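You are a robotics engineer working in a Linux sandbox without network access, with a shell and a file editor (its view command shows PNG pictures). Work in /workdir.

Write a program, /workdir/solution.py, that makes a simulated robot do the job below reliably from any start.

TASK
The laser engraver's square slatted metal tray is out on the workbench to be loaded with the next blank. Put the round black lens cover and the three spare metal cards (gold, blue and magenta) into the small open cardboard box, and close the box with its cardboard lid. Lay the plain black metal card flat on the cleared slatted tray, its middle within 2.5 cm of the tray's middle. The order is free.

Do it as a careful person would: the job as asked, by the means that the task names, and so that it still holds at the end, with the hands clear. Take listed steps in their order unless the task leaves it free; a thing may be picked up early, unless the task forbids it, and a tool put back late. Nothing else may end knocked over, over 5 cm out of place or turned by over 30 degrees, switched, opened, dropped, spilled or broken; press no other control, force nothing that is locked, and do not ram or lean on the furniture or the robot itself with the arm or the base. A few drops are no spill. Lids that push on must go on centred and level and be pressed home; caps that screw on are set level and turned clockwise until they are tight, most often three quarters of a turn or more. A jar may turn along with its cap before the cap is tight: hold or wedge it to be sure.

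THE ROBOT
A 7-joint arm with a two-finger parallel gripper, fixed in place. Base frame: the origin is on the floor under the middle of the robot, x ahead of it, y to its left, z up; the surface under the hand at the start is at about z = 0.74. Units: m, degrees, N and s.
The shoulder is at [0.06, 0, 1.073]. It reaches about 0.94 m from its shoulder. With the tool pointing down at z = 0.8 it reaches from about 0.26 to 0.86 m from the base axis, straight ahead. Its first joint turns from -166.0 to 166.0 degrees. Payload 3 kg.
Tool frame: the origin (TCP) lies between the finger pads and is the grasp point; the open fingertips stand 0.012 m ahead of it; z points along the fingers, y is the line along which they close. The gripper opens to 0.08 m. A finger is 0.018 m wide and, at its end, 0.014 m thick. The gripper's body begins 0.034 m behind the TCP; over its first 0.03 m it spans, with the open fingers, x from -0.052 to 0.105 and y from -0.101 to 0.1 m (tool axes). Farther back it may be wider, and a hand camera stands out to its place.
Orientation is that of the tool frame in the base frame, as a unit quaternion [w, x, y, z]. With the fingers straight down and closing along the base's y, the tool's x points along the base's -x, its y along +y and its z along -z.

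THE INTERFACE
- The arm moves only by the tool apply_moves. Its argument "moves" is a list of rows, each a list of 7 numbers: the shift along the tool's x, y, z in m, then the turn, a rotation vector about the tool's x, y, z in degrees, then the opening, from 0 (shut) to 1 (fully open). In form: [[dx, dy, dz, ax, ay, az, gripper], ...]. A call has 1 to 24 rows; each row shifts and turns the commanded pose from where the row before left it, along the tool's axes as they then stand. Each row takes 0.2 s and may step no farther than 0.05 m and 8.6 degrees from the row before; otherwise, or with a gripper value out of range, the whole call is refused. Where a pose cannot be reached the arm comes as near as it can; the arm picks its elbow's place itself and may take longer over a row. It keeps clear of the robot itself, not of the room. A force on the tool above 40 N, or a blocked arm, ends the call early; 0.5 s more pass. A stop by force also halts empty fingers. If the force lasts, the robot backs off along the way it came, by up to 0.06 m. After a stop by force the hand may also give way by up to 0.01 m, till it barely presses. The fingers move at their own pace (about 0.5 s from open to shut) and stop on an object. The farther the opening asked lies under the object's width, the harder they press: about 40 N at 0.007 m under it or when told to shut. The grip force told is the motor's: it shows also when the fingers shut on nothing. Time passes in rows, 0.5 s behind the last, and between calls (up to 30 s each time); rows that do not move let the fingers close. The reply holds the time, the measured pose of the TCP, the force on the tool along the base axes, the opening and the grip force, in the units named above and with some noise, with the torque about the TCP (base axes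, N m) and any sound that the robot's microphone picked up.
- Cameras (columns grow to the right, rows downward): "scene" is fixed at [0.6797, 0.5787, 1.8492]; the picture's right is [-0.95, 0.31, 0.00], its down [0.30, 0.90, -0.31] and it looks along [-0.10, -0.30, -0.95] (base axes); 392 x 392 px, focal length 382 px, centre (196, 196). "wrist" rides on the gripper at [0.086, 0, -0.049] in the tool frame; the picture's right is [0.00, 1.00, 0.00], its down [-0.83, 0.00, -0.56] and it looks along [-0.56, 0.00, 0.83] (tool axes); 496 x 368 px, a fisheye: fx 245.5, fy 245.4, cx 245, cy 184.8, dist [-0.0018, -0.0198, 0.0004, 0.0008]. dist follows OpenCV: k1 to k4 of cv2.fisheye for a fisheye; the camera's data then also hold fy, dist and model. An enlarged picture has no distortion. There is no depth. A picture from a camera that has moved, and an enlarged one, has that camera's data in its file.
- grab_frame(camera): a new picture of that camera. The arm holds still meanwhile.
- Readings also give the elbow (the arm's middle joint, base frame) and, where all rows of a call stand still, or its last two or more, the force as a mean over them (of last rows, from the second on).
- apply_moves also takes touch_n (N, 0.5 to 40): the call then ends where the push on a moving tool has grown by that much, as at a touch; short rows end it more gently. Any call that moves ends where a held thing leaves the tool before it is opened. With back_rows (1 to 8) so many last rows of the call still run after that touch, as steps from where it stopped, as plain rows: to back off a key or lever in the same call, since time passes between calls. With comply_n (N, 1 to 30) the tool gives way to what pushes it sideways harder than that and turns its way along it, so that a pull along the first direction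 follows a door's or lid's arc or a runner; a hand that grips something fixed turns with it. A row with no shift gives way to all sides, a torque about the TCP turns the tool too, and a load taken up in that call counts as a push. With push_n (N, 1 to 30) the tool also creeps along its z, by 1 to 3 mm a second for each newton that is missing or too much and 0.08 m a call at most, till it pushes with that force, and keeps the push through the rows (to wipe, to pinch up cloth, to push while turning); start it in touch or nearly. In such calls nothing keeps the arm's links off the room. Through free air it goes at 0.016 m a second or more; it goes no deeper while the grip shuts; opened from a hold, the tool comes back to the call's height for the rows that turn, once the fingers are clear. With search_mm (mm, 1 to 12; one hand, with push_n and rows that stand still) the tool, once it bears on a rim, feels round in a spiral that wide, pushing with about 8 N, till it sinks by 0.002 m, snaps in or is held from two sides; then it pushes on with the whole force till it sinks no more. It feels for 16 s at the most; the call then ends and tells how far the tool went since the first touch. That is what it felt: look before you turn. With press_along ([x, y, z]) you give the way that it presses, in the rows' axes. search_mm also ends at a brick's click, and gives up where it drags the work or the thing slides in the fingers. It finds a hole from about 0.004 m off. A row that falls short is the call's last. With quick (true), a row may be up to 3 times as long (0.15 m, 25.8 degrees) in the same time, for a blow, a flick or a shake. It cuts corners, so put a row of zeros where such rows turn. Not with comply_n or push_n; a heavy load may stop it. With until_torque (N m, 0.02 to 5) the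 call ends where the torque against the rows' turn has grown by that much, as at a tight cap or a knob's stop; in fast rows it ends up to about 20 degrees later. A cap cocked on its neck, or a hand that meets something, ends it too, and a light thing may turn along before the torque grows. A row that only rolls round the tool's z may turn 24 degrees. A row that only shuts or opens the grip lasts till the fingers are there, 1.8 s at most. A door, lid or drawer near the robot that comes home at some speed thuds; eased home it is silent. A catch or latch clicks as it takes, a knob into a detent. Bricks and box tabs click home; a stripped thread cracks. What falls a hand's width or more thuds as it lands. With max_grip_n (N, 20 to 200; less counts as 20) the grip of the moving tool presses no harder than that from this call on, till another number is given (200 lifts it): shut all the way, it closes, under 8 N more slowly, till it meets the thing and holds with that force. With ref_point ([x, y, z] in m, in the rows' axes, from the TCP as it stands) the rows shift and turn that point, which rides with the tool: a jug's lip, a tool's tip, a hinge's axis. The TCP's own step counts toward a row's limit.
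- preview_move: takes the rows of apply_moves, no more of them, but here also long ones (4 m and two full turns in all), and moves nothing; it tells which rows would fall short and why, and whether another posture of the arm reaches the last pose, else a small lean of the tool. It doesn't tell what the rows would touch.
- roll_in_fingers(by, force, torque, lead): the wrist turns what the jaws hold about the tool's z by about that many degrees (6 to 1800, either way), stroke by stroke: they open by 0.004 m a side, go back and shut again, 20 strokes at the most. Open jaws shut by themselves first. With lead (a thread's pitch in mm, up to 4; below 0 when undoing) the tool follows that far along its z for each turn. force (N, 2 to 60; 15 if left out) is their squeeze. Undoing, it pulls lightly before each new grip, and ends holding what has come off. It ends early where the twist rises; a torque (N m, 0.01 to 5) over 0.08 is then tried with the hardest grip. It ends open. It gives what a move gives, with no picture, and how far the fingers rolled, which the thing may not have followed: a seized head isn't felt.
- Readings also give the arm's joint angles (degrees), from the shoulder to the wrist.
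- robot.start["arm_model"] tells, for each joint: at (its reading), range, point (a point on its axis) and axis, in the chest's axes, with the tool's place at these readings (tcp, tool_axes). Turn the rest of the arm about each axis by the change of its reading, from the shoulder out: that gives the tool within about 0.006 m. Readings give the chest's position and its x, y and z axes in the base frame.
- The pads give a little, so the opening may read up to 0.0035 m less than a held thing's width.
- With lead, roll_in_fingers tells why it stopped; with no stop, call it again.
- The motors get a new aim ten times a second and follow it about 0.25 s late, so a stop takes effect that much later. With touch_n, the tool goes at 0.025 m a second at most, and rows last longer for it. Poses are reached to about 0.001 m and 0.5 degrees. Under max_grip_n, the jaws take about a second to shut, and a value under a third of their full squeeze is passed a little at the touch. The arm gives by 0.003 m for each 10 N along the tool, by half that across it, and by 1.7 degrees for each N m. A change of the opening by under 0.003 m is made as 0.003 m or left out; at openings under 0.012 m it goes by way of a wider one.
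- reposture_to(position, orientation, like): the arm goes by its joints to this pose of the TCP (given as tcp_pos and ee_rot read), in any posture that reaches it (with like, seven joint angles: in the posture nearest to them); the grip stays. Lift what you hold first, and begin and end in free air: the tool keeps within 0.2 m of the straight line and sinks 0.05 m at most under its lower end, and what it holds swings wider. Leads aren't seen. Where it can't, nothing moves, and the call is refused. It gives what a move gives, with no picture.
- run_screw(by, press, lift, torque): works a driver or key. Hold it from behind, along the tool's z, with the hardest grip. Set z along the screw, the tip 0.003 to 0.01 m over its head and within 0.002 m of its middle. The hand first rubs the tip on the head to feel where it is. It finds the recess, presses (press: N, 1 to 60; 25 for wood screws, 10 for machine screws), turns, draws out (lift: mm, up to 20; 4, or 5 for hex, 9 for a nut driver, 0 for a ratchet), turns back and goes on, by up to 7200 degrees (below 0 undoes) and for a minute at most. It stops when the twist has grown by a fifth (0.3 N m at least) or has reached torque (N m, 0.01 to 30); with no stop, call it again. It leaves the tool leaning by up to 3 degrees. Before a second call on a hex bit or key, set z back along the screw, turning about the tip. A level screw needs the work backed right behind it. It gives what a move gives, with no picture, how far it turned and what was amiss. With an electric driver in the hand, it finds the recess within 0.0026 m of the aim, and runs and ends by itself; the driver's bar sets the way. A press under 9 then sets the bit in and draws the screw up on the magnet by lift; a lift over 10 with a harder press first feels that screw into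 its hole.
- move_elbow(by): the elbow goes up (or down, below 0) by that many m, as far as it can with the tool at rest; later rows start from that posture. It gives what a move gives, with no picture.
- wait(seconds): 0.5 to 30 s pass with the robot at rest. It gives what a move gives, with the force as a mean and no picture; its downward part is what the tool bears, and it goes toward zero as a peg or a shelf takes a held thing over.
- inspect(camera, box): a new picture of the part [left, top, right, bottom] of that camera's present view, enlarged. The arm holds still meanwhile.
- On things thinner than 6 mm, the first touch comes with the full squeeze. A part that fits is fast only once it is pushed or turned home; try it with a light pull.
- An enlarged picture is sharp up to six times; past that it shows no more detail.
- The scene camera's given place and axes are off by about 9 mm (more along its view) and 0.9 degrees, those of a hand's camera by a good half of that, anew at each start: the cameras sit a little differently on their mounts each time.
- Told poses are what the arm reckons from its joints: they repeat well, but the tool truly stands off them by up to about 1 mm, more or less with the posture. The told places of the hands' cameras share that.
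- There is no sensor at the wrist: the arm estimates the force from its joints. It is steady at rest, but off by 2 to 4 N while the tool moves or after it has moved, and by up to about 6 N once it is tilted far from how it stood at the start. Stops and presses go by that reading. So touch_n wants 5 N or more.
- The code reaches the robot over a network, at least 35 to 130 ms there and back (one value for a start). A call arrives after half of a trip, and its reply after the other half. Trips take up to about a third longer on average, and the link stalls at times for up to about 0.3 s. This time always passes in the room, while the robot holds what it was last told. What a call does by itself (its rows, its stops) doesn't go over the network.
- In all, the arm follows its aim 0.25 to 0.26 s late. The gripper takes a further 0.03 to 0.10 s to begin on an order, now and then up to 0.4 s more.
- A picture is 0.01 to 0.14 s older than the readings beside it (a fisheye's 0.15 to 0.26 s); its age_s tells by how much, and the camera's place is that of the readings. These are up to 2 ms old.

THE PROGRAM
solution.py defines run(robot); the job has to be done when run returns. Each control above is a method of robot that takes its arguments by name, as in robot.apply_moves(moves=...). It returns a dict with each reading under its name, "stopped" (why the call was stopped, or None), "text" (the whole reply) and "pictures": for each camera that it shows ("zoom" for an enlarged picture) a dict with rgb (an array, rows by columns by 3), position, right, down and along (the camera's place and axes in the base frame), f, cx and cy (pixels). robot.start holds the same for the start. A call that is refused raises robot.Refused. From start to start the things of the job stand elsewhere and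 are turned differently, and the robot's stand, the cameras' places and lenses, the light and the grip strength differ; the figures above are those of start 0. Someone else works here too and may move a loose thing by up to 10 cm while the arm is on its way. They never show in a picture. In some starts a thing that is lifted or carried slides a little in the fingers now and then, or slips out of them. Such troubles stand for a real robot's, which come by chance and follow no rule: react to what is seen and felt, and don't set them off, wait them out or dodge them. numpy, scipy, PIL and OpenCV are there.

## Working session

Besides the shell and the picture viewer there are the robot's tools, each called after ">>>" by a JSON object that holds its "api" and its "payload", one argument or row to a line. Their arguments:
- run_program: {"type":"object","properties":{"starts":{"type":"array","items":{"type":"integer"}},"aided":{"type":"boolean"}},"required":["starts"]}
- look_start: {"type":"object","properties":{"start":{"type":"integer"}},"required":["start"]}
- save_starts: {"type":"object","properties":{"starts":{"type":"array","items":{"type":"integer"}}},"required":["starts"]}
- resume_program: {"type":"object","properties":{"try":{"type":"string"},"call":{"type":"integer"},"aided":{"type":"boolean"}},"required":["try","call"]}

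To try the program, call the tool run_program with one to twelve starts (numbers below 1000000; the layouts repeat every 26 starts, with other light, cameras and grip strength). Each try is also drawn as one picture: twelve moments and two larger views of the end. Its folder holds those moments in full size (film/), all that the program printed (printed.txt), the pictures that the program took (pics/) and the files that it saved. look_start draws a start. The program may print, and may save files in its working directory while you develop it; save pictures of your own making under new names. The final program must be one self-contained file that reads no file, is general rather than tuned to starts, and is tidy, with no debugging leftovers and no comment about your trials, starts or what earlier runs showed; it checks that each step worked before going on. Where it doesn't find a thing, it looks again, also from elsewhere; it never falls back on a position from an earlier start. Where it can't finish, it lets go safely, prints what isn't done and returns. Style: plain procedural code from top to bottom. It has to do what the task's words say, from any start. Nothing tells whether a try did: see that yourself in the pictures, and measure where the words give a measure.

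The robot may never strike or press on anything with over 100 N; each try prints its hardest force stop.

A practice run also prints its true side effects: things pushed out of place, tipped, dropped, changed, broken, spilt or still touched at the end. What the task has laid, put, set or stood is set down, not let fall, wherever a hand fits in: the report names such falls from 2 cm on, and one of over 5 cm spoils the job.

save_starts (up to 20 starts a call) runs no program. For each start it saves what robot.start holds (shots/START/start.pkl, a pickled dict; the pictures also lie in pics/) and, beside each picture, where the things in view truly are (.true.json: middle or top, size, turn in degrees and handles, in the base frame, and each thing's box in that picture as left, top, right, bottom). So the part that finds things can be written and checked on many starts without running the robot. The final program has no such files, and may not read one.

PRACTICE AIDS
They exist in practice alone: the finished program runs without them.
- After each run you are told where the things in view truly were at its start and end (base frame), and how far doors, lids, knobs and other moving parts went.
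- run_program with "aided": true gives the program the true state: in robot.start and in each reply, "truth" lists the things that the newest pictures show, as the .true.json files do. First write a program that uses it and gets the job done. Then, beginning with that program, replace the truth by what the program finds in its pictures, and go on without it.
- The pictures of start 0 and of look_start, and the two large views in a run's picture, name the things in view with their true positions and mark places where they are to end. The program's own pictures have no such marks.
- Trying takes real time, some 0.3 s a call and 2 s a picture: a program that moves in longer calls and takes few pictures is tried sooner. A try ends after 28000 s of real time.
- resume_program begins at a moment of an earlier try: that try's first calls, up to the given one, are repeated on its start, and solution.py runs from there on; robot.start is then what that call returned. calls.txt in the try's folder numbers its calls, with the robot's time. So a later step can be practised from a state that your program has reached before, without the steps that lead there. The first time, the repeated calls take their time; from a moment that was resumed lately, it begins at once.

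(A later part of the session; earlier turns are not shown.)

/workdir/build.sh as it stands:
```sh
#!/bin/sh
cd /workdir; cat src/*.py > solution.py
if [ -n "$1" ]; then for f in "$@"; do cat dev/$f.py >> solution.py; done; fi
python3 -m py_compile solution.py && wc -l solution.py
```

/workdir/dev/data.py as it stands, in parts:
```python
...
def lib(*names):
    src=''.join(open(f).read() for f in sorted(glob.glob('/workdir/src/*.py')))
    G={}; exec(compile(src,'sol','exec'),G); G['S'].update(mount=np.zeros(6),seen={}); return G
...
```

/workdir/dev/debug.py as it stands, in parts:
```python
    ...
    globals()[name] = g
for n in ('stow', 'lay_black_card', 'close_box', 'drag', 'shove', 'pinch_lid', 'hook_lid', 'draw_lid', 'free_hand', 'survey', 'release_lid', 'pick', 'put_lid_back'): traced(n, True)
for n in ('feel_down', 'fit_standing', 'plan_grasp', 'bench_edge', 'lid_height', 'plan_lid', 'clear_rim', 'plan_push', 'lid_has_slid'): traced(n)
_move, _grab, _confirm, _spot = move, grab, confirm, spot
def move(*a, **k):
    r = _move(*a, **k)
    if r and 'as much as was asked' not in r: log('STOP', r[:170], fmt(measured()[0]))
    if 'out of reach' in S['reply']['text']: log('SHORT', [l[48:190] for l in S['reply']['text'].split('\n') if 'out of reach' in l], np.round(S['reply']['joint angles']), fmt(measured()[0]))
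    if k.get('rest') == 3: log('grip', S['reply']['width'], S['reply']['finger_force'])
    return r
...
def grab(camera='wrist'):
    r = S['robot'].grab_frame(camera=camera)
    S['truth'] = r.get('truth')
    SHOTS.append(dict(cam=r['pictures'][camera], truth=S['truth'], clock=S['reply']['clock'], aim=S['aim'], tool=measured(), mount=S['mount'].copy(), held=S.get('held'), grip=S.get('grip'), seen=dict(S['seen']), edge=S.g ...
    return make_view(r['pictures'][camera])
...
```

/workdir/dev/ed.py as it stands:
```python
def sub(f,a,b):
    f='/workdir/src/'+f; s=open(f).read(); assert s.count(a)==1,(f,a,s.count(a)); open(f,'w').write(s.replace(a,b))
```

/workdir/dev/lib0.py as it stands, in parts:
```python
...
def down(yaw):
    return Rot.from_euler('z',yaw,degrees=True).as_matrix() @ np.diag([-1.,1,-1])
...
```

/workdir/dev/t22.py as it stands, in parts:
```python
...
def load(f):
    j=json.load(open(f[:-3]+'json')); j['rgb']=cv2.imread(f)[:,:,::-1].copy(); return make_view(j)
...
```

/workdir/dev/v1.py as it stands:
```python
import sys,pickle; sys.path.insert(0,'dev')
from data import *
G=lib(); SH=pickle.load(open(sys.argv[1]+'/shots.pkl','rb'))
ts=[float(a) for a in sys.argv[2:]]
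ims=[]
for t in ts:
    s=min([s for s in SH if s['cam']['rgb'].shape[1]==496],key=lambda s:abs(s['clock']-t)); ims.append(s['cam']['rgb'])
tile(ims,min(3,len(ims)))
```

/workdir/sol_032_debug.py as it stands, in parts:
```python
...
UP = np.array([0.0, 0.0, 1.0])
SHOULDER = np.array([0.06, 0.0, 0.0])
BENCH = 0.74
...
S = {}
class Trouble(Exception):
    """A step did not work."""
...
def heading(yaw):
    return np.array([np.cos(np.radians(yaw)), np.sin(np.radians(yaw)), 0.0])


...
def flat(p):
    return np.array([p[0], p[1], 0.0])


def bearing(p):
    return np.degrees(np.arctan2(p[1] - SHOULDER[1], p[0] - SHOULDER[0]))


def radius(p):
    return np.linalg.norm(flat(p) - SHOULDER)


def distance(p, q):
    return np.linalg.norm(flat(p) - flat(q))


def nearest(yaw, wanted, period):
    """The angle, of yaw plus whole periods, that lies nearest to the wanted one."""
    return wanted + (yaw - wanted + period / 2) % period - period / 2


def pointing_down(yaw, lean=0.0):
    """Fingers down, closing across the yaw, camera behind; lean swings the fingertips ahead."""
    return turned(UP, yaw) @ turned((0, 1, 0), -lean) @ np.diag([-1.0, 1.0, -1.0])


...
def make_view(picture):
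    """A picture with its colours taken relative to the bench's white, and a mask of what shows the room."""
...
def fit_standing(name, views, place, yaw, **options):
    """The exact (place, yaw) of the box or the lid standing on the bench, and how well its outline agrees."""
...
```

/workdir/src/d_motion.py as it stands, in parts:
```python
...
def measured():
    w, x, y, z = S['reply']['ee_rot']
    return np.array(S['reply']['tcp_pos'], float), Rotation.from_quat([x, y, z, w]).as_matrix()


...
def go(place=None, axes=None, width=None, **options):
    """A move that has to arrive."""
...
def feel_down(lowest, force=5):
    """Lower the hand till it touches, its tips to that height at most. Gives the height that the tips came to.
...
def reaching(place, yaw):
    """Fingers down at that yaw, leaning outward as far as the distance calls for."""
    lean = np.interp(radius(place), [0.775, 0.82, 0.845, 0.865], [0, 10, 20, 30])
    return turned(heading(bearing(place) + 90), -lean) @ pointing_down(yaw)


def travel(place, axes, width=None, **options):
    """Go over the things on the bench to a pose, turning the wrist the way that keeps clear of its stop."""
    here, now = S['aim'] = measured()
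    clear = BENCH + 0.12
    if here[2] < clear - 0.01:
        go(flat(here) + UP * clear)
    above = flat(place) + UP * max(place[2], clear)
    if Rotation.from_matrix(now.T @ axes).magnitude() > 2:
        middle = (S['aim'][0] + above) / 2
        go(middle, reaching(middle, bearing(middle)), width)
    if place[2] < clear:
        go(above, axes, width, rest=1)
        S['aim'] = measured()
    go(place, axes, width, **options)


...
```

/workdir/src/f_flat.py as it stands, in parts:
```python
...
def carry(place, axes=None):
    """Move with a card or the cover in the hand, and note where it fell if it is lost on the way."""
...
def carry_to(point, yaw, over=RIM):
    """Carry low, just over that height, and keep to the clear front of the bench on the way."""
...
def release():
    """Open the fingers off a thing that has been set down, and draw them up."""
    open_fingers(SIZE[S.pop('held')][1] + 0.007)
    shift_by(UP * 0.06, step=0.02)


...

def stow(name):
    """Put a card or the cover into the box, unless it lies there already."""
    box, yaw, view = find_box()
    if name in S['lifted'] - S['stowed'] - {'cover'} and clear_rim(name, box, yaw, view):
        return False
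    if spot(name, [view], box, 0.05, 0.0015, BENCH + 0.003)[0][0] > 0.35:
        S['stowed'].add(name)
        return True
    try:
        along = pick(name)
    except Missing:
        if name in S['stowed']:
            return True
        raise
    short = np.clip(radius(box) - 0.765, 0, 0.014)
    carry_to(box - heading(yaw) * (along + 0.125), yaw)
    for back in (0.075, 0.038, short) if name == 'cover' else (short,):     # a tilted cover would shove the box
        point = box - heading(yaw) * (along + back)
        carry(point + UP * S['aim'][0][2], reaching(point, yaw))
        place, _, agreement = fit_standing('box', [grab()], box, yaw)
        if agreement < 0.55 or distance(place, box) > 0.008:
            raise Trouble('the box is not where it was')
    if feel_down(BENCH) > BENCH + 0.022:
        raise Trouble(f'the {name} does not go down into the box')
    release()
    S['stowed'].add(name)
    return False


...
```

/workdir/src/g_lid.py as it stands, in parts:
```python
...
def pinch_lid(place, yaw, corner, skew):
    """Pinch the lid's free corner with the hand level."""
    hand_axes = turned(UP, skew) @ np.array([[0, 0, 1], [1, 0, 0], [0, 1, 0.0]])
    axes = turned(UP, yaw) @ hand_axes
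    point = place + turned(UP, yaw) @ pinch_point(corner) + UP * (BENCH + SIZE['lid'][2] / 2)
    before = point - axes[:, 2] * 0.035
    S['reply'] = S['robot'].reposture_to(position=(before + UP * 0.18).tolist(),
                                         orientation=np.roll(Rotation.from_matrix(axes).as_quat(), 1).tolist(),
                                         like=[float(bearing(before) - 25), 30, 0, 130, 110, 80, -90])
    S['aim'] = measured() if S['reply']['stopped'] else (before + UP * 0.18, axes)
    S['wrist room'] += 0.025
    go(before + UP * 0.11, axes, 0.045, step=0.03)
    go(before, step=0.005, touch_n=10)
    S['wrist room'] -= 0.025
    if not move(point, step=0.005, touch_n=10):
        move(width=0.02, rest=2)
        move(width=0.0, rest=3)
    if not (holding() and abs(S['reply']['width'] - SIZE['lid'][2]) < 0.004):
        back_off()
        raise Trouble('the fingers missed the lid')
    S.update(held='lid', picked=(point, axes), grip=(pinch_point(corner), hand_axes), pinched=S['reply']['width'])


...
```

>>> {"api": "run_program", "payload": {
  "starts": [1062,1063,1064,1065,1066,1067,1068,1069,1070,1071,1072,1073],
  "aided": true
}}

```text
start 1062: the program ran to its end; ended at 396 s after 285 calls; force stops 0; side effects: none; picture: runs/036_start1062/film.png
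truly, at the start (base frame, m): black lens cover middle [0.304, 0.516, 0.759], turned -45.0 degrees; small mailing box middle [0.561, 0.512, 0.757], turned -150.0 degrees; metal card middle [0.18, 0.785, 0.74], turned 146.0 degrees; metal card middle [0.395, 0.405, 0.74], turned -72.0 degrees; metal card middle [0.474, 0.367, 0.74], turned -30.0 degrees; mailing box lid middle [0.601, 0.228, 0.748], turned 103.0 degrees; metal card middle [0.187, 0.596, 0.74], turned -45.0 degrees; slatted laser bed top [0.304, 0.516, 0.755], turned -44.0 degrees; slatted aluminium tray middle [0.304, 0.516, 0.747], turned -45.0 degrees; grey spacer middle [0.427, 0.687, 0.748], turned -45.0 degrees; grey spacer middle [0.469, 0.728, 0.748], turned -45.0 degrees
truly, at the end (base frame, m): small mailing box middle [0.59, 0.522, 0.757], turned -150.0 degrees; mailing box lid middle [0.59, 0.523, 0.771], turned 120.0 degrees; metal card middle [0.3, 0.514, 0.755], turned -44.0 degrees; slatted laser bed top [0.304, 0.516, 0.755], turned -44.0 degrees; slatted aluminium tray middle [0.304, 0.516, 0.747], turned -45.0 degrees; grey spacer middle [0.427, 0.687, 0.748], turned -45.0 degrees; grey spacer middle [0.469, 0.728, 0.748], turned -45.0 degrees
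truly, parts that move: amber laser shield slides from 0 (shut) to 165 (open) mm: 165 at the start, 165 to 165 on the way, 165 at the end
Trying again: the arm stopped in row 3: the held thing left the tool; the commanded pose is now the measured one
Trying again: the arm cannot reach a pose
Trying again: the arm cannot reach a pose
Trying again: the arm cannot reach a pose
Trying again: the arm cannot reach a pose
Trying again: the arm cannot reach a pose
Trying again: the arm cannot reach a pose
Trying again: the arm cannot reach a pose
Trying again: the arm cannot reach a pose
Trying again: the arm cannot reach a pose
Trying again: the arm cannot reach a pose
Not done: the box is not closed

start 1063: the program ran to its end; ended at 412 s after 279 calls; force stops 0; side effects: none; picture: runs/036_start1063/film.png
truly, at the start (base frame, m): black lens cover middle [0.375, 0.516, 0.759], turned -45.0 degrees; small mailing box middle [0.653, 0.512, 0.757], turned 119.0 degrees; metal card middle [0.074, 0.742, 0.74], turned -67.0 degrees; metal card middle [0.591, 0.236, 0.74], turned 47.0 degrees; metal card middle [0.512, 0.316, 0.74], turned -60.0 degrees; mailing box lid middle [0.701, 0.297, 0.748], turned 42.0 degrees; metal card middle [0.297, 0.635, 0.74], turned -45.0 degrees; slatted laser bed top [0.375, 0.516, 0.755], turned -44.0 degrees; slatted aluminium tray middle [0.375, 0.516, 0.747], turned -45.0 degrees
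truly, at the end (base frame, m): small mailing box middle [0.657, 0.513, 0.757], turned 119.0 degrees; mailing box lid middle [0.657, 0.514, 0.771], turned 29.0 degrees; metal card middle [0.372, 0.512, 0.755], turned -44.0 degrees; slatted laser bed top [0.374, 0.517, 0.755], turned -44.0 degrees; slatted aluminium tray middle [0.374, 0.517, 0.747], turned -45.0 degrees
truly, parts that move: amber laser shield slides from 0 (shut) to 165 (open) mm: 165 at the start, 165 to 165 on the way, 165 at the end; material dial turns from -50 (shut) to 50 (open) degrees: -50 at the start, -50 to -50 on the way, -50 at the end
Trying again: the arm stopped in row 11: the held thing left the tool; the commanded pose is now the measured one
Done.

start 1064: the program ran to its end; ended at 426 s after 281 calls; force stops 0; side effects: none; picture: runs/036_start1064/film.png
truly, at the start (base frame, m): black lens cover middle [0.339, 0.552, 0.759], turned -45.0 degrees; small mailing box middle [0.624, 0.533, 0.757], turned 33.0 degrees; metal card middle [0.113, 0.865, 0.74], turned -107.0 degrees; metal card middle [0.457, 0.395, 0.74], turned -179.0 degrees; metal card middle [0.502, 0.318, 0.74], turned -45.0 degrees; mailing box lid middle [0.675, 0.275, 0.748], turned -77.0 degrees; metal card middle [0.258, 0.641, 0.74], turned -45.0 degrees; slatted laser bed top [0.339, 0.552, 0.755], turned -44.0 degrees
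truly, at the end (base frame, m): small mailing box middle [0.631, 0.53, 0.757], turned 32.0 degrees; mailing box lid middle [0.631, 0.531, 0.771], turned -58.0 degrees; metal card middle [0.334, 0.553, 0.755], turned -46.0 degrees; slatted laser bed top [0.339, 0.552, 0.755], turned -44.0 degrees; slatted aluminium tray middle [0.339, 0.552, 0.747], turned -45.0 degrees
truly, parts that move: amber laser shield slides from 0 (shut) to 165 (open) mm: 165 at the start, 165 to 165 on the way, 165 at the end; material dial turns from -50 (shut) to 50 (open) degrees: -50 at the start, -50 to -50 on the way, -50 at the end
Trying again: the arm stopped in row 17: the held thing left the tool; the commanded pose is now the measured one
Trying again: the arm stopped in row 6: the held thing left the tool; the commanded pose is now the measured one
Done.

start 1065: the program ran to its end; ended at 435 s after 298 calls; force stops 1, the hardest at 40 N; side effects: none; picture: runs/036_start1065/film.png
truly, at the start (base frame, m): black lens cover middle [0.339, 0.552, 0.759], turned -45.0 degrees; small mailing box middle [0.639, 0.525, 0.757], turned 133.0 degrees; metal card middle [0.329, 0.728, 0.74], turned 174.0 degrees; metal card middle [0.419, 0.361, 0.74], turned -52.0 degrees; metal card middle [0.467, 0.446, 0.74], turned -149.0 degrees; mailing box lid middle [0.624, 0.211, 0.748], turned 124.0 degrees; metal card middle [0.168, 0.587, 0.74], turned -45.0 degrees; slatted laser bed top [0.339, 0.552, 0.755], turned -44.0 degrees; slatted aluminium tray middle [0.339, 0.552, 0.747], turned -45.0 degrees; grey spacer middle [0.462, 0.722, 0.748], turned -45.0 degrees
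truly, at the end (base frame, m): small mailing box middle [0.645, 0.522, 0.757], turned 133.0 degrees; mailing box lid middle [0.645, 0.523, 0.771], turned 133.0 degrees; metal card middle [0.337, 0.547, 0.755], turned -46.0 degrees; slatted laser bed top [0.338, 0.553, 0.755], turned -44.0 degrees; slatted aluminium tray middle [0.338, 0.553, 0.747], turned -45.0 degrees
truly, parts that move: amber laser shield slides from 0 (shut) to 165 (open) mm: 165 at the start, 165 to 165 on the way, 165 at the end; laser stop button slides from 0 (shut) to 5 (open) mm: 0 at the start, 0 to 0 on the way, 0 at the end; material dial turns from -50 (shut) to 50 (open) degrees: -50 at the start, -50 to -50 on the way, -50 at the end
Trying again: the arm stopped in row 3: the held thing left the tool; the commanded pose is now the measured one
Trying again: the arm stopped in row 3: the held thing left the tool; the commanded pose is now the measured one
Done.

start 1066: the program ran to its end; ended at 362 s after 236 calls; force stops 0; side effects: none; picture: runs/036_start1066/film.png
truly, at the start (base frame, m): black lens cover middle [0.53, 0.25, 0.759], turned -90.0 degrees; small mailing box middle [0.808, 0.074, 0.757], turned -166.0 degrees; metal card middle [0.452, 0.706, 0.74], turned 173.0 degrees; metal card middle [0.569, 0.099, 0.74], turned -66.0 degrees; metal card middle [0.447, -0.142, 0.74], turned 75.0 degrees; mailing box lid middle [0.596, -0.115, 0.748], turned -64.0 degrees; metal card middle [0.565, 0.522, 0.74], turned -90.0 degrees; slatted laser bed top [0.53, 0.25, 0.755], turned -89.0 degrees; slatted aluminium tray middle [0.53, 0.25, 0.747], turned -90.0 degrees; amber laser shield middle [0.972, -0.075, 1.06], slid to 0.165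 (shut 0.0, open 0.165)
truly, at the end (base frame, m): small mailing box middle [0.813, 0.069, 0.757], turned -166.0 degrees; mailing box lid middle [0.812, 0.069, 0.771], turned -76.0 degrees; metal card middle [0.527, 0.249, 0.755], turned -92.0 degrees; slatted laser bed top [0.53, 0.251, 0.755], turned -89.0 degrees; slatted aluminium tray middle [0.53, 0.251, 0.747], turned -90.0 degrees; grey spacer middle [0.738, 0.284, 0.748], turned -90.0 degrees
truly, parts that move: amber laser shield slides from 0 (shut) to 165 (open) mm: 165 at the start, 165 to 165 on the way, 165 at the end; laser stop button slides from 0 (shut) to 5 (open) mm: 0 at the start, 0 to 0 on the way, 0 at the end; material dial turns from -50 (shut) to 50 (open) degrees: -50 at the start, -50 to -50 on the way, -50 at the end
Done.

start 1067: the program ran to its end; ended at 361 s after 245 calls; force stops 0; side effects: none; picture: runs/036_start1067/film.png
truly, at the start (base frame, m): black lens cover middle [0.375, 0.516, 0.759], turned -45.0 degrees; small mailing box middle [0.608, 0.509, 0.757], turned -45.0 degrees; metal card middle [0.12, 0.626, 0.74], turned 30.0 degrees; metal card middle [0.517, 0.301, 0.74], turned 62.0 degrees; metal card middle [0.672, 0.19, 0.74], turned 33.0 degrees; mailing box lid middle [0.73, 0.357, 0.748], turned -74.0 degrees; metal card middle [0.172, 0.767, 0.74], turned -45.0 degrees; slatted laser bed top [0.375, 0.516, 0.755], turned -44.0 degrees
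truly, at the end (base frame, m): small mailing box middle [0.616, 0.509, 0.757], turned -45.0 degrees; mailing box lid middle [0.616, 0.509, 0.771], turned -45.0 degrees; metal card middle [0.373, 0.511, 0.755], turned -46.0 degrees; slatted laser bed top [0.375, 0.516, 0.755], turned -44.0 degrees; slatted aluminium tray middle [0.375, 0.516, 0.747], turned -45.0 degrees
truly, parts that move: amber laser shield slides from 0 (shut) to 165 (open) mm: 165 at the start, 165 to 165 on the way, 165 at the end; laser power switch turns from -12 (shut) to 12 (open) degrees: 12 at the start, 12 to 12 on the way, 12 at the end
Done.

start 1068: the program ran to its end; ended at 361 s after 239 calls; force stops 0; side effects: none; picture: runs/036_start1068/film.png
truly, at the start (base frame, m): black lens cover middle [0.268, 0.552, 0.759], turned -45.0 degrees; small mailing box middle [0.631, 0.52, 0.757], turned 48.0 degrees; metal card middle [0.004, 0.843, 0.74], turned -122.0 degrees; metal card middle [0.311, 0.403, 0.74], turned -127.0 degrees; metal card middle [0.455, 0.369, 0.74], turned -10.0 degrees; mailing box lid middle [0.556, 0.241, 0.748], turned -72.0 degrees; metal card middle [0.303, 0.688, 0.74], turned -45.0 degrees; slatted laser bed top [0.268, 0.552, 0.755], turned -44.0 degrees; slatted aluminium tray middle [0.268, 0.552, 0.747], turned -45.0 degrees
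truly, at the end (base frame, m): small mailing box middle [0.638, 0.518, 0.757], turned 48.0 degrees; mailing box lid middle [0.639, 0.518, 0.771], turned -42.0 degrees; metal card middle [0.265, 0.548, 0.755], turned -44.0 degrees; slatted laser bed top [0.268, 0.552, 0.755], turned -44.0 degrees; slatted aluminium tray middle [0.268, 0.552, 0.747], turned -45.0 degrees
truly, parts that move: amber laser shield slides from 0 (shut) to 165 (open) mm: 165 at the start, 165 to 165 on the way, 165 at the end; material dial turns from -50 (shut) to 50 (open) degrees: -50 at the start, -50 to -50 on the way, -50 at the end
Trying again: the arm stopped in row 13: the held thing left the tool; the commanded pose is now the measured one
Done.

start 1069: the program ran to its end; ended at 479 s after 322 calls; force stops 0; side effects: none; picture: runs/036_start1069/film.png
truly, at the start (base frame, m): black lens cover middle [0.375, 0.516, 0.759], turned -45.0 degrees; small mailing box middle [0.631, 0.504, 0.757], turned -22.0 degrees; metal card middle [0.015, 0.841, 0.74], turned -65.0 degrees; metal card middle [0.563, 0.272, 0.74], turned -35.0 degrees; metal card middle [0.649, 0.217, 0.74], turned -117.0 degrees; mailing box lid middle [0.764, 0.302, 0.748], turned -45.0 degrees; metal card middle [0.218, 0.75, 0.74], turned -45.0 degrees; slatted laser bed top [0.375, 0.516, 0.755], turned -44.0 degrees
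truly, at the end (base frame, m): small mailing box middle [0.638, 0.508, 0.757], turned -23.0 degrees; mailing box lid middle [0.639, 0.509, 0.771], turned -23.0 degrees; metal card middle [0.373, 0.511, 0.755], turned -44.0 degrees; slatted laser bed top [0.376, 0.516, 0.755], turned -44.0 degrees; slatted aluminium tray middle [0.376, 0.516, 0.747], turned -45.0 degrees
truly, parts that move: amber laser shield slides from 0 (shut) to 165 (open) mm: 165 at the start, 165 to 165 on the way, 165 at the end; material dial turns from -50 (shut) to 50 (open) degrees: -50 at the start, -50 to -50 on the way, -50 at the end; laser stop button slides from 0 (shut) to 5 (open) mm: 0 at the start, 0 to 0 on the way, 0 at the end
Trying again: the arm stopped in row 6: the held thing left the tool; the commanded pose is now the measured one
Trying again: the arm stopped in row 5: the held thing left the tool; the commanded pose is now the measured one
Trying again: the box is not where it was
Trying again: the arm stopped in row 7: the held thing left the tool; the commanded pose is now the measured one
Done.

start 1070: the program ran to its end; ended at 385 s after 273 calls; force stops 0; side effects: none; picture: runs/036_start1070/film.png
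truly, at the start (base frame, m): black lens cover middle [0.63, 0.15, 0.759], turned -90.0 degrees; small mailing box middle [0.849, -0.058, 0.757], turned 167.0 degrees; metal card middle [0.74, 0.465, 0.74], turned -167.0 degrees; metal card middle [0.62, 0.033, 0.74], turned -102.0 degrees; metal card middle [0.652, -0.134, 0.74], turned -95.0 degrees; mailing box lid middle [0.71, -0.28, 0.748], turned -33.0 degrees; metal card middle [0.594, 0.369, 0.74], turned -90.0 degrees; slatted laser bed top [0.63, 0.15, 0.755], turned -89.0 degrees; slatted aluminium tray middle [0.63, 0.15, 0.747], turned -90.0 degrees
truly, at the end (base frame, m): small mailing box middle [0.852, -0.065, 0.757], turned 167.0 degrees; mailing box lid middle [0.852, -0.065, 0.771], turned -13.0 degrees; metal card middle [0.626, 0.15, 0.755], turned -90.0 degrees; slatted laser bed top [0.63, 0.15, 0.755], turned -89.0 degrees; slatted aluminium tray middle [0.63, 0.15, 0.747], turned -90.0 degrees
truly, parts that move: amber laser shield slides from 0 (shut) to 165 (open) mm: 165 at the start, 165 to 165 on the way, 165 at the end; laser stop button slides from 0 (shut) to 5 (open) mm: 0 at the start, 0 to 0 on the way, 0 at the end; material dial turns from -50 (shut) to 50 (open) degrees: -50 at the start, -50 to -50 on the way, -50 at the end
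Trying again: the arm stopped in row 3: the held thing left the tool; the commanded pose is now the measured one
Trying again: the arm stopped in row 7: the held thing left the tool; the commanded pose is now the measured one
Done.

start 1071: the program ran to its end; ended at 419 s after 286 calls; force stops 1, the hardest at 40 N; side effects: none; picture: runs/036_start1071/film.png
truly, at the start (base frame, m): black lens cover middle [0.63, 0.15, 0.759], turned -90.0 degrees; small mailing box middle [0.809, -0.109, 0.757], turned 137.0 degrees; metal card middle [0.721, 0.557, 0.74], turned 33.0 degrees; metal card middle [0.556, 0.008, 0.74], turned -68.0 degrees; metal card middle [0.602, -0.102, 0.74], turned -163.0 degrees; mailing box lid middle [0.595, -0.242, 0.748], turned -96.0 degrees; metal card middle [0.543, 0.344, 0.74], turned -90.0 degrees; slatted laser bed top [0.63, 0.15, 0.755], turned -89.0 degrees; slatted aluminium tray middle [0.63, 0.15, 0.747], turned -90.0 degrees; grey spacer middle [0.838, 0.183, 0.748], turned -90.0 degrees
truly, at the end (base frame, m): small mailing box middle [0.805, -0.106, 0.757], turned 137.0 degrees; mailing box lid middle [0.805, -0.106, 0.771], turned -43.0 degrees; metal card middle [0.624, 0.146, 0.755], turned -92.0 degrees; slatted laser bed top [0.63, 0.15, 0.755], turned -89.0 degrees; slatted aluminium tray middle [0.63, 0.15, 0.747], turned -90.0 degrees
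truly, parts that move: amber laser shield slides from 0 (shut) to 165 (open) mm: 165 at the start, 165 to 165 on the way, 165 at the end
Done.

start 1072: the program ran to its end; ended at 460 s after 321 calls; force stops 0; side effects: none; picture: runs/036_start1072/film.png
truly, at the start (base frame, m): black lens cover middle [0.304, 0.516, 0.759], turned -45.0 degrees; small mailing box middle [0.643, 0.532, 0.757], turned -59.0 degrees; metal card middle [0.228, 0.621, 0.74], turned -163.0 degrees; metal card middle [0.363, 0.392, 0.74], turned -116.0 degrees; metal card middle [0.511, 0.424, 0.74], turned -119.0 degrees; mailing box lid middle [0.587, 0.255, 0.748], turned 17.0 degrees; metal card middle [0.291, 0.706, 0.74], turned -45.0 degrees; slatted laser bed top [0.304, 0.516, 0.755], turned -44.0 degrees
truly, at the end (base frame, m): small mailing box middle [0.649, 0.53, 0.757], turned -60.0 degrees; mailing box lid middle [0.649, 0.53, 0.771], turned 30.0 degrees; metal card middle [0.301, 0.51, 0.755], turned -46.0 degrees; slatted laser bed top [0.304, 0.516, 0.755], turned -44.0 degrees; slatted aluminium tray middle [0.304, 0.516, 0.747], turned -45.0 degrees
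truly, parts that move: amber laser shield slides from 0 (shut) to 165 (open) mm: 165 at the start, 165 to 165 on the way, 165 at the end; laser stop button slides from 0 (shut) to 5 (open) mm: 0 at the start, 0 to 0 on the way, 0 at the end; material dial turns from -50 (shut) to 50 (open) degrees: -50 at the start, -50 to -50 on the way, -50 at the end
Trying again: the arm stopped in row 3: the held thing left the tool; the commanded pose is now the measured one
Trying again: the arm stopped in row 5: the held thing left the tool; the commanded pose is now the measured one
Trying again: the arm stopped in row 15: the held thing left the tool; the commanded pose is now the measured one
Trying again: the arm stopped in row 3: the held thing left the tool; the commanded pose is now the measured one
Trying again: the arm stopped in row 3: the held thing left the tool; the commanded pose is now the measured one
Done.

start 1073: the program ran to its end; ended at 404 s after 260 calls; force stops 0; side effects: none; picture: runs/036_start1073/film.png
truly, at the start (base frame, m): black lens cover middle [0.587, -0.304, 0.759], turned -135.0 degrees; small mailing box middle [0.576, -0.579, 0.757], turned -67.0 degrees; metal card middle [0.929, -0.017, 0.74], turned 112.0 degrees; metal card middle [0.426, -0.412, 0.74], turned -167.0 degrees; metal card middle [0.252, -0.614, 0.74], turned 170.0 degrees; mailing box lid middle [0.385, -0.704, 0.748], turned -113.0 degrees; metal card middle [0.807, -0.19, 0.74], turned -135.0 degrees; slatted laser bed top [0.587, -0.304, 0.755], turned -134.0 degrees; slatted aluminium tray middle [0.587, -0.304, 0.747], turned -135.0 degrees
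truly, at the end (base frame, m): small mailing box middle [0.576, -0.575, 0.757], turned -68.0 degrees; mailing box lid middle [0.577, -0.575, 0.771], turned -68.0 degrees; metal card middle [0.582, -0.3, 0.755], turned -136.0 degrees; slatted laser bed top [0.587, -0.304, 0.755], turned -134.0 degrees; slatted aluminium tray middle [0.587, -0.304, 0.747], turned -135.0 degrees
truly, parts that move: amber laser shield slides from 0 (shut) to 165 (open) mm: 165 at the start, 165 to 165 on the way, 165 at the end; laser stop button slides from 0 (shut) to 5 (open) mm: 0 at the start, 0 to 0 on the way, 0 at the end
Done.
```

```bash
cd /workdir; for d in runs/036_start*; do echo ${d#*start} $(grep -h "INHAND\|WIDTH" $d/log.txt | sed 's/.*INHAND//; s/.*WIDTH//; s/(.*//') ; done; grep -n -A40 "hook_lid \[" runs/036_start1062/log.txt | grep -v WIDTH | cut -c1-330 | head -36; grep -B12 -A8 "not where" runs/036_start1069/log.txt | cut -c1-170
```

```text
1062 0.0 0.0 0.0 [-1.3 2.6 -0.4] 0.92 0.0 0.0 0.0 0.0 0.0 0.0 0.0
1063 0.0 0.0 0.0 [-2.2 2.2 -0.4] 0.89 0.0 0.0 0.0 0.0 0.0 0.0 0.0
1064 0.0 0.0 -0.3 [-2.1 -0.3 -0.1] 0.98 -0.3 -0.3 -0.3 -0.3 -0.3 -0.3 -0.3
1065 0.0 0.0 0.0 [-0.7 0.8 -0.6] 0.91 0.0 0.0 0.0 0.0 0.0 0.0 0.0
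1066 0.0 0.0 0.0 [-3.1 -0.4 -0.8] 0.62 0.0 0.0 0.0 0.0 0.0 0.0 0.0
1067 0.0 0.0 0.0 [-0.4 -2.3 0.2] 1.00 0.0 0.0 0.0 0.0 0.0 0.0 0.0
1068 0.0 0.0 0.0 [-1.4 -1.3 0.5] 1.00 0.0 0.0 0.0 0.0 0.0 0.0 0.0
1069 0.0 0.0 0.0 [1.3 0.5 0.2] 0.89 0.0 0.0 0.0 0.0 0.0 0.0 0.0
1070 0.0 0.0 0.0 [-1. 0.1 0.1] 0.91 0.0 0.0 0.0 0.0 0.0 0.0 0.0
1071 0.0 0.0 0.0 [ 1.2 -0.2 0.2] 0.89 0.0 0.0 0.0 0.0 0.0 0.0 0.0
1072 0.0 0.0 0.0 [ 3.6 2.2 -0.8] 0.98 0.0 0.0 0.0 0.0 0.0 0.0 0.0
1073 0.0 0.0 0.0 [-0.4 0.2 -0. ] 1.00 0.0 0.0 0.0 0.0 0.0 0.0 0.0
148:274.1   hook_lid [(514,206,0) 13.85 -1 (560,512,0) 30.02]
149-274.1    fit_standing [box [V] (560,512,0) 30.02] -> [(567,480,0) 29.99 0.9861]
153-282.6    fit_standing [box [V] (560,512,0) 30.02] -> [(561,510,0) 29.98 1]
154-282.6     INHAND [-1.3  2.6 -0.4] 0.92 (580,495,864)
155-282.6    lid_has_slid [(580,495,864) R (567,480,0) 29.99] -> False
163-293.2    TRUE before release_lid [([0.557, 0.503, 0.757], -150.0, 0), ([0.566, 0.508, 0.805], 120.0, 27)]
164-293.2    release_lid [29.98]
165-302.4    TRUE after release_lid [([0.557, 0.503, 0.757], -150.0, 0), ([0.568, 0.509, 0.776], 120.0, 6)]
166-302.4   TRUE before draw_lid [([0.557, 0.503, 0.757], -150.0, 0), ([0.568, 0.509, 0.776], 120.0, 6)]
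167-302.4   draw_lid [(557,504,0) 29.98]
168-311.8    feel_down [0.7609] -> 0.7644
169-318.0   TRUE after draw_lid [([0.565, 0.507, 0.757], -150.0, 0), ([0.566, 0.507, 0.771], 120.0, 0)]
170-320.6    SHORT ['row 3 (row 3: joint 5, 6 at its end (1 is at the shoulder); short by 0.004 m and 4.0 degrees)'] [ 44.  48.   7.  76. 164. -33. -80.] (518,480,859)
171-321.4    SHORT ['row 1 (row 1: joint 5, 6 at its end (1 is at the shoulder); short by 0.004 m and 4.0 degrees)'] [ 43.  48.   9.  76. 163. -32. -83.] (519,480,858)
172-321.4   lid_height RAISED Trouble('the arm cannot reach a pose')
173-321.4  close_box RAISED Trouble('the arm cannot reach a pose')
174-321.4  free_hand []
175-321.4  close_box []
176-321.4   TRUE before draw_lid [([0.566, 0.507, 0.771], 120.0, 0)]
177-321.4   draw_lid [(563,507,0) 29.98]
178-329.2    feel_down [0.7609] -> 0.7632
179-334.6   TRUE after draw_lid [([0.571, 0.511, 0.771], 120.0, 0)]
180-337.1    SHORT ['row 3 (row 3: joint 5, 6 at its end (1 is at the shoulder); short by 0.006 m and 8.0 degrees)'] [ 46.  49.   6.  74. 164. -33. -75.] (523,483,859)
181-337.9    SHORT ['row 1 (row 1: joint 5, 6 at its end (1 is at the shoulder); short by 0.004 m and 4.0 degrees)'] [ 44.  49.   8.  74. 163. -33. -79.] (524,483,858)
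182-337.9   lid_height RAISED Trouble('the arm cannot reach a pose')
183-337.9  close_box RAISED Trouble('the arm cannot reach a pose')
184-337.9  free_hand []
185-337.9  close_box []
186-337.9   TRUE before draw_lid [([0.571, 0.511, 0.771], 120.0, 0)]
187-337.9   draw_lid [(569,510,0) 29.98]
188-345.6    feel_down [0.7609] -> 0.7629
187.8  stow [cover]
189.6   spot box [0.7322 (633,501,0) 68] 0.22
189.6   fit_standing [box [V] (633,501,0) 68] -> [(632,507,0) 67.19 1]
189.6   ERR box (-0,0) -0.8
189.6   spot cover [0.009762 (591,536,0) 0] 0.01
189.6   pick [cover]
192.2    spot cover [0.7275 (375,518,0) 0] 0.06
192.2    ERR cover (-0,2) -45.0
192.2    plan_grasp [cover (375,518,0) 0 V] -> [(0,0,0) (375,518,0) 58.72]
199.0    feel_down [0.751] -> 0.7552
201.0    grip 0.0659 24.5
208.5   fit_standing [box [V] (632,507,0) 67.19] -> [(632,508,0) 67.21 0.5208]
208.5  stow RAISED Trouble('the box is not where it was')
208.5  free_hand []
216.3   feel_down [0.736] -> 0.7606
219.7  stow [cover]
222.6   spot box [0.7282 (630,503,0) 68] 0.22
222.6   fit_standing [box [V] (630,503,0) 68] -> [(632,508,0) 67.23 1]
222.6   ERR box (-0,1) -0.8
222.6   spot cover [0.01084 (590,535,0) 0] 0.01
222.6   pick [cover]
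```

View /workdir/runs/036_start1062/film.png

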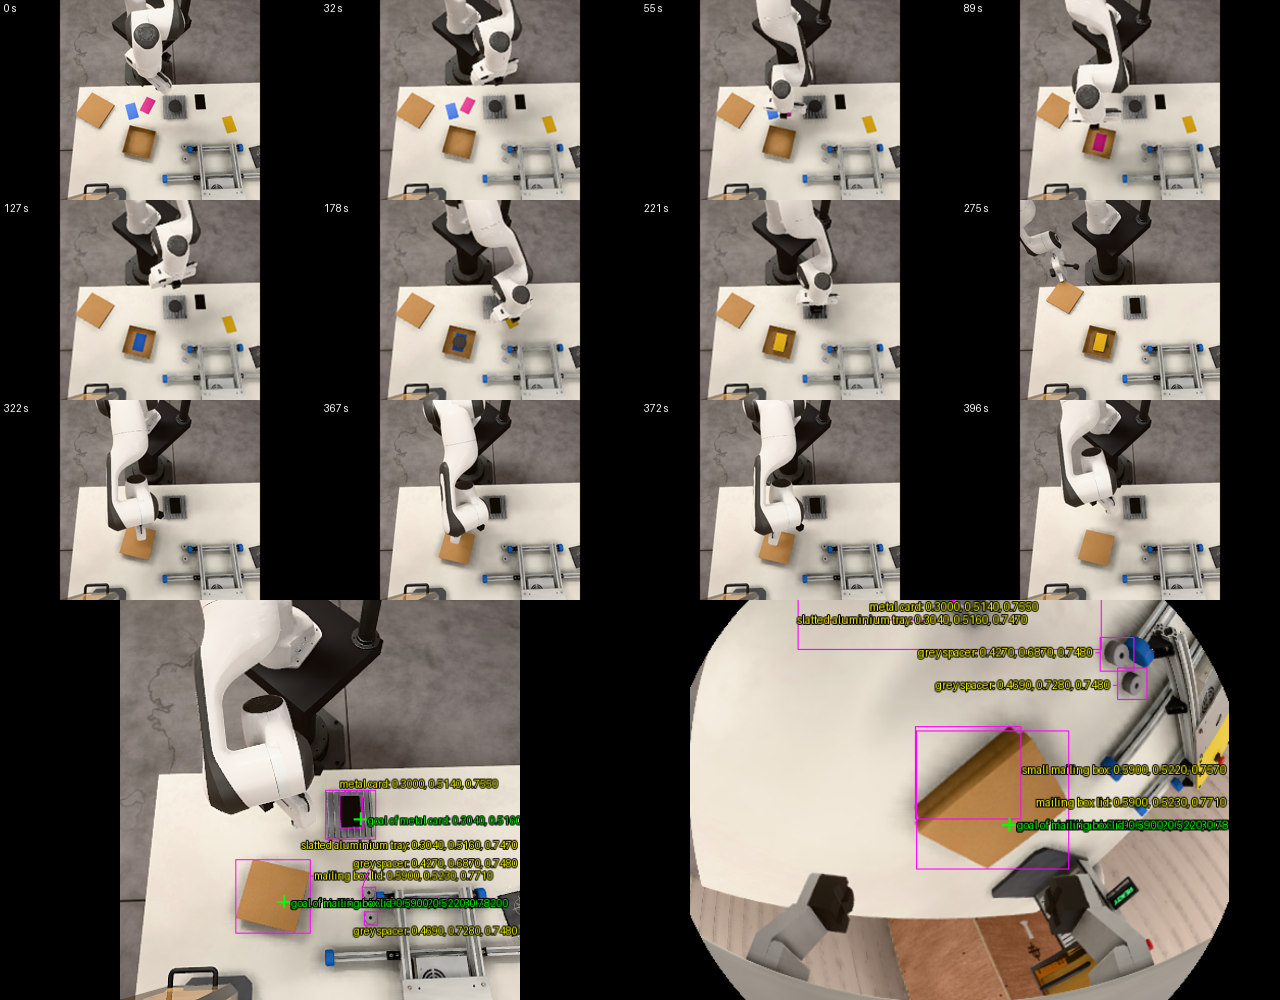

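```bash
cd /workdir; cat > dev/t24.py <<'E'
import pickle,glob,numpy as np
A=[];B=[];C=[]
for d in sorted(glob.glob('runs/03[2346]_start*')):
    SH=pickle.load(open(d+'/shots.pkl','rb')); lid=False
    for s in SH:
        if s['held']=='lid': lid=True; B.append(s['q'])
        elif lid and s['cam']['rgb'].shape[1]==496: C.append((d[5:],round(s['clock']),np.round(s['q']).astype(int).tolist()))
        else: A.append(s['q'])
for X in (A,B): print(np.round(np.percentile(X,[0,1,50,99,100],axis=0)))
for c in C[-36:]: print(c)
E
python3 dev/t24.py; python3 -c "
import sys; sys.path.insert(0,'dev'); import geo
for s in range(0,26,3):
    d,T=geo.load(s); print(d['tcp_pos'],d['ee_rot'],d['joint angles'])"; grep -h "fit_standing \[box" runs/03[46]_start*/log.txt | sed 's/.* //; s/\]//' | sort -n | head -20 | tr '\n' ' '; python3 dev/v1.py runs/036_start1069 208.5
```

```text
[[-79. -28. -66.  56. -30.  31. -88.]
 [-56. -20. -40.  58. -22.  38. -76.]
 [ 31.  20.   2. 114.  -0.  53.   1.]
 [ 81.  65.  40. 161.  21.  67.  70.]
 [ 96.  66.  52. 168.  28.  74.  82.]]
[[-109.   21.  -24.   89.   75.   28. -106.]
 [-107.   21.  -22.   89.   75.   29. -106.]
 [ -15.   47.   14.  118.  100.   61.  -73.]
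 [  40.   57.   40.  144.  137.  110.  -29.]
 [  45.   58.   41.  145.  137.  112.  -27.]]
('034_start1060', 328, [37, 9, -7, 128, 2, 43, 58])
('034_start1060', 370, [16, 31, 17, 112, 114, 37, -43])
('034_start1060', 385, [66, 48, -22, 98, 48, 12, 60])
('034_start1061', 313, [56, 22, -26, 112, 13, 49, -8])
('034_start1061', 316, [46, -13, -42, 151, -14, 39, 10])
('034_start1061', 318, [46, 2, -42, 138, 2, 40, 27])
('034_start1061', 360, [36, 12, -13, 140, 126, 45, -65])
('034_start1061', 374, [42, 33, -14, 116, 74, 24, -12])
('036_start1062', 302, [2, 23, 32, 131, 119, 45, -50])
('036_start1062', 318, [49, 48, 8, 84, 140, -26, -34])
('036_start1062', 335, [48, 49, 8, 82, 142, -27, -37])
('036_start1062', 351, [47, 51, 9, 78, 144, -29, -41])
('036_start1062', 367, [47, 53, 8, 74, 147, -31, -44])
('036_start1062', 386, [47, 55, 8, 70, 150, -32, -48])
('036_start1063', 381, [30, 28, 1, 118, 122, 47, -42])
('036_start1063', 396, [72, 50, -30, 100, 49, 12, 73])
('036_start1064', 394, [5, 31, 27, 117, 108, 43, -42])
('036_start1064', 409, [72, 48, -26, 103, 47, 10, 72])
('036_start1065', 404, [10, 32, 20, 113, 104, 42, -40])
('036_start1065', 419, [60, 45, -15, 102, 49, 9, 51])
('036_start1066', 330, [-27, 29, 21, 117, 109, 37, -46])
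('036_start1066', 346, [16, 40, -7, 108, 53, 7, 36])
('036_start1067', 332, [7, 29, 22, 118, 103, 44, -42])
('036_start1067', 346, [57, 41, -10, 109, 52, 5, 45])
('036_start1068', 331, [-6, 38, 36, 111, 85, 40, -34])
('036_start1068', 345, [52, 43, -7, 104, 43, 7, 48])
('036_start1069', 451, [3, 36, 26, 107, 92, 35, -42])
('036_start1069', 465, [39, 42, 2, 102, 46, 15, 21])
('036_start1070', 356, [-41, 33, 26, 114, 105, 41, -40])
('036_start1070', 370, [22, 49, -24, 99, 46, 11, 69])
('036_start1071', 391, [-46, 28, 26, 119, 92, 41, -56])
('036_start1071', 404, [-20, 45, 5, 94, 39, 35, -5])
('036_start1072', 430, [5, 33, 28, 115, 108, 41, -41])
('036_start1072', 444, [72, 50, -27, 100, 46, 11, 74])
('036_start1073', 375, [-88, 35, 28, 110, 91, 40, -62])
('036_start1073', 389, [-60, 54, 4, 76, 33, 50, -12])
[0.4487, 0.0256, 1.0505] [0.0, 0.0, 1.0, 0.0] [3.5, -26.5, 0.3, 148.7, 0.2, 57.8, 3.7]
[0.2658, 0.4319, 0.9922] [0.0, -0.001, 1.0, 0.001] [64.5, -5.8, 0.0, 137.9, 0.0, 47.8, 64.4]
[0.0155, 0.5502, 1.0139] [0.0, 0.0, 1.0, 0.0] [94.7, 4.3, 0.0, 122.1, 0.0, 53.6, 94.7]
[0.3942, 0.3969, 0.9884] [0.0, 0.0, 1.0, -0.001] [49.1, 1.1, 0.9, 130.3, 0.0, 48.7, 49.9]
[0.4006, 0.0658, 1.0322] [0.0, 0.0, 1.0, 0.0] [11.3, -33.8, -0.4, 157.1, -0.3, 56.7, 11.1]
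[0.1937, 0.4386, 1.0128] [0.0, 0.0, 1.0, 0.0] [71.8, -11.0, 1.3, 140.3, 0.3, 50.7, 72.8]
[-0.0155, 0.4107, 1.0496] [-0.001, 0.001, 1.0, 0.0] [63.0, -26.1, 35.5, 143.8, 17.4, 59.1, 86.6]
[0.1899, 0.5027, 0.9928] [0.0, 0.0, 1.0, 0.0] [73.9, 0.7, 1.6, 130.1, 0.0, 49.2, 75.5]
[0.3576, 0.1632, 1.0537] [0.0, 0.0, 1.0, 0.0] [28.1, -37.0, 0.6, 156.1, 0.4, 60.9, 28.4]
0.5208 0.56 0.5625 0.5833 0.5833 0.5833 0.5833 0.5909 0.6087 0.617 0.6383 0.6458 0.6522 0.6667 0.6739 0.6739 0.6875 0.6875 0.75 0.75 
```

View /tmp/a.png

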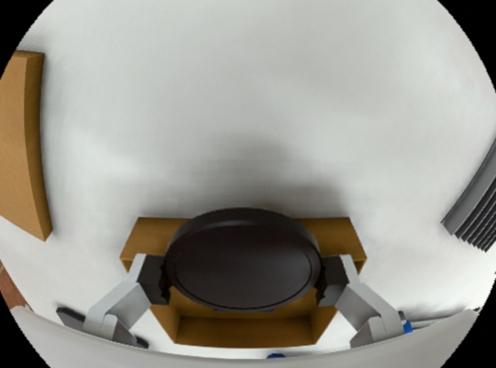

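```bash
cd /workdir; cat > dev/t25.py <<'E'
import sys,pickle; sys.path.insert(0,'dev')
from data import *
G=lib(); globals().update({k:v for k,v in G.items() if not k.startswith('__')})
R={}
for d in sorted(glob.glob('runs/03[46]_start*')):
    SH=pickle.load(open(d+'/shots.pkl','rb'))
    for s in SH:
        if s['held'] and s['held']!='lid':
            S['mount']=s['mount']; box,yaw=s['seen']['box']; yaw=nearest(yaw,bearing(box),90); v=make_view(s['cam'])
            back=distance(s['tool'][0],box); k=('cover' if s['held']=='cover' else 'card', 2 if back>0.06 else 1 if back>0.03 and s['held']=='cover' else 0)
            for sh in (0,0.012,0.025,0.05):
                b=box-heading(yaw)*sh
                p,_,a=fit_standing('box',[v],b,yaw); R.setdefault((*k,sh),[]).append((a,1000*distance(p,b)))
for k in sorted(R):
    x=np.array(R[k]); print(k,len(x),'agr',np.round(np.percentile(x[:,0],[0,10,50,90,100]),2),'dist',np.round(np.percentile(x[:,1],[0,10,50,90,100]),1),'alarms',[int(((x[:,0]<t)|(x[:,1]>8)).sum()) for t in (.35,.4,.45,.55)])
E
python3 dev/t25.py
```

```text
('card', 0, 0) 70 agr [0.97 1.   1.   1.   1.  ] dist [0.1 0.3 0.7 1.3 2.3] alarms [0, 0, 0, 0]
('card', 0, 0.012) 70 agr [0.2  0.3  0.35 0.6  1.  ] dist [ 0.1  0.6  2.5  8.6 22.6] alarms [41, 50, 56, 66]
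('card', 0, 0.025) 70 agr [0.19 0.34 0.39 0.74 0.92] dist [ 0.1  0.8  2.3  8.7 25.3] alarms [17, 42, 50, 56]
('card', 0, 0.05) 70 agr [0.26 0.51 0.6  0.74 0.92] dist [ 0.1  0.4  2.3 10.9 15.6] alarms [12, 12, 13, 17]
('cover', 0, 0) 24 agr [0.98 1.   1.   1.   1.  ] dist [0.  0.3 0.6 1.4 1.8] alarms [0, 0, 0, 0]
('cover', 0, 0.012) 24 agr [0.24 0.29 0.35 0.48 0.71] dist [ 0.2  0.6  2.9  7.4 16. ] alarms [14, 15, 17, 23]
('cover', 0, 0.025) 24 agr [0.29 0.34 0.4  0.75 0.92] dist [ 0.2  0.3  2.7  8.5 26.3] alarms [7, 14, 16, 18]
('cover', 0, 0.05) 24 agr [0.35 0.46 0.63 0.72 0.92] dist [ 0.1  0.4  2.7 15.6 25.6] alarms [9, 9, 9, 12]
('cover', 1, 0) 24 agr [1. 1. 1. 1. 1.] dist [0.1 0.2 0.5 1.2 1.6] alarms [0, 0, 0, 0]
('cover', 1, 0.012) 24 agr [0.08 0.17 0.23 0.27 1.  ] dist [ 1.5  2.   8.3 14.7 31.9] alarms [24, 24, 24, 24]
('cover', 1, 0.025) 24 agr [0.15 0.18 0.21 0.23 0.9 ] dist [ 1.9  2.6  7.1 14.2 24.8] alarms [24, 24, 24, 24]
('cover', 1, 0.05) 24 agr [0.13 0.19 0.23 0.29 0.41] dist [ 0.8  3.1  7.9 14.8 21.4] alarms [23, 23, 24, 24]
('cover', 2, 0) 25 agr [0.52 0.57 0.65 0.8  1.  ] dist [0.1 0.3 0.6 1.  1.5] alarms [0, 0, 0, 1]
('cover', 2, 0.012) 25 agr [0.22 0.54 0.65 0.8  1.  ] dist [ 6.4 11.7 12.4 12.9 13.4] alarms [25, 25, 25, 25]
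('cover', 2, 0.025) 25 agr [0.   0.   0.23 0.68 0.79] dist [ 0.   0.  20.5 25.7 27.5] alarms [25, 25, 25, 25]
('cover', 2, 0.05) 25 agr [0.   0.   0.   0.03 0.56] dist [ 0.   0.   0.   6.2 50.7] alarms [25, 25, 25, 25]
```

```bash
cd /workdir; python3 - <<'E'
import sys; sys.path.insert(0,'dev')
from ed import sub
sub('f_flat.py','''    short = np.clip(radius(box) - 0.765, 0, 0.014)
    carry_to(box - heading(yaw) * (along + 0.125), yaw)
    for back in (0.075, 0.038, short) if name == 'cover' else (short,):     # a tilted cover would shove the box
        point = box - heading(yaw) * (along + back)
        carry(point + UP * S['aim'][0][2], reaching(point, yaw))
        place, _, agreement = fit_standing('box', [grab()], box, yaw)
        if agreement < 0.55 or distance(place, box) > 0.008:
            raise Trouble('the box is not where it was')
    if feel_down(BENCH) > BENCH + 0.022:
        raise Trouble(f'the {name} does not go down into the box')
    release()
    S['stowed'].add(name)
    return False
''','''    lower_into_box(box, yaw, along)
    S['stowed'].add(name)
    return False
''')
sub('f_flat.py','''def stow(name):
''','''def lower_into_box(box, yaw, along):
    """Bring the held thing squarely over the near wall, and set it down. This goes in stages with a look at the box
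    in between, since a thing that has tilted in the fingers would shove it."""
    carry_to(box - heading(yaw) * (along + 0.125), yaw)
    short = np.clip(radius(box) - 0.765, 0, 0.014)
    for back in (0.075, 0.038, short):
        point = box - heading(yaw) * (along + back)
        carry(point + UP * S['aim'][0][2], reaching(point, yaw))
        if back > short:
            place, _, agreement = fit_standing('box', [grab()], box, yaw)
            if agreement < 0.4 or distance(place, box) > 0.008:
                raise Trouble('the box is not where it was')
    if feel_down(BENCH) > BENCH + 0.022:
        raise Trouble(f'the {S["held"]} does not go down into the box')
    release()


def stow(name):
''')
sub('d_motion.py','''def travel(place, axes, width=None, **options):
    """Go over the things on the bench to a pose, turning the wrist the way that keeps clear of its stop."""
    here, now = S['aim'] = measured()
    clear = BENCH + 0.12
    if here[2] < clear - 0.01:
        go(flat(here) + UP * clear)
''','''def reposture(place, axes, like):
    """Go to a pose by the joints, in the posture nearest to those angles."""
    orientation = np.roll(Rotation.from_matrix(axes).as_quat(), 1)
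    S['reply'] = S['robot'].reposture_to(position=place.tolist(), orientation=orientation.tolist(),
                                         like=[float(angle) for angle in like])
    S['aim'] = measured()


def unroll_wrist():
    """Bring a wrist that was rolled over for the lid back to its plain posture, well above the bench."""
    here = S['aim'][0]
    place = SHOULDER + min(radius(here), 0.55) * heading(bearing(here)) + UP * (BENCH + 0.25)
    move(flat(here) + UP * max(here[2], BENCH + 0.16))
    move(place, rest=1)
    try:
        reposture(place, pointing_down(bearing(here)), [bearing(here), 5, 0, 125, 0, 50, 0])
    except S['robot'].Refused:
        S['aim'] = measured()


def travel(place, axes, width=None, **options):
    """Go over the things on the bench to a pose, turning the wrist the way that keeps clear of its stop."""
    S['aim'] = measured()
    if abs(S['reply']['joint angles'][4]) > 75:
        unroll_wrist()
    here, now = S['aim']
    clear = BENCH + 0.12
    if here[2] < clear - 0.01:
        go(flat(here) + UP * clear)
''')
sub('g_lid.py','''    S['reply'] = S['robot'].reposture_to(position=(before + UP * 0.18).tolist(),
                                         orientation=np.roll(Rotation.from_matrix(axes).as_quat(), 1).tolist(),
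                                         like=[float(bearing(before) - 25), 30, 0, 130, 110, 80, -90])
    S['aim'] = measured() if S['reply']['stopped'] else (before + UP * 0.18, axes)
''','''    reposture(before + UP * 0.18, axes, [bearing(before) - 25, 30, 0, 130, 110, 80, -90])
''')
s=open('dev/debug.py').read()
s=s.replace("'put_lid_back')","'put_lid_back', 'unroll_wrist')").replace("'lid_has_slid')","'lid_has_slid', 'reposture')")
open('dev/debug.py','w').write(s)
E
grep -h "found no way" -B3 runs/03[346]_start*/log.txt | cut -c1-200 | grep "pinch_lid \[" ; ./build.sh debug
```

```text
331.0   TRUE before pinch_lid [([0.644, 0.532, 0.757], -59.0, 0), ([0.493, 0.225, 0.748], 17.0, 0)]
331.0   pinch_lid [(492,226,0) 17.45 -1 45.71]
318.0   TRUE before pinch_lid [([0.79, -0.091, 0.757], 84.0, 0), ([0.54, -0.099, 0.748], 89.0, 0)]
318.0   pinch_lid [(540,-99,0) -0.8613 -1 26.7]
1156 solution.py
```

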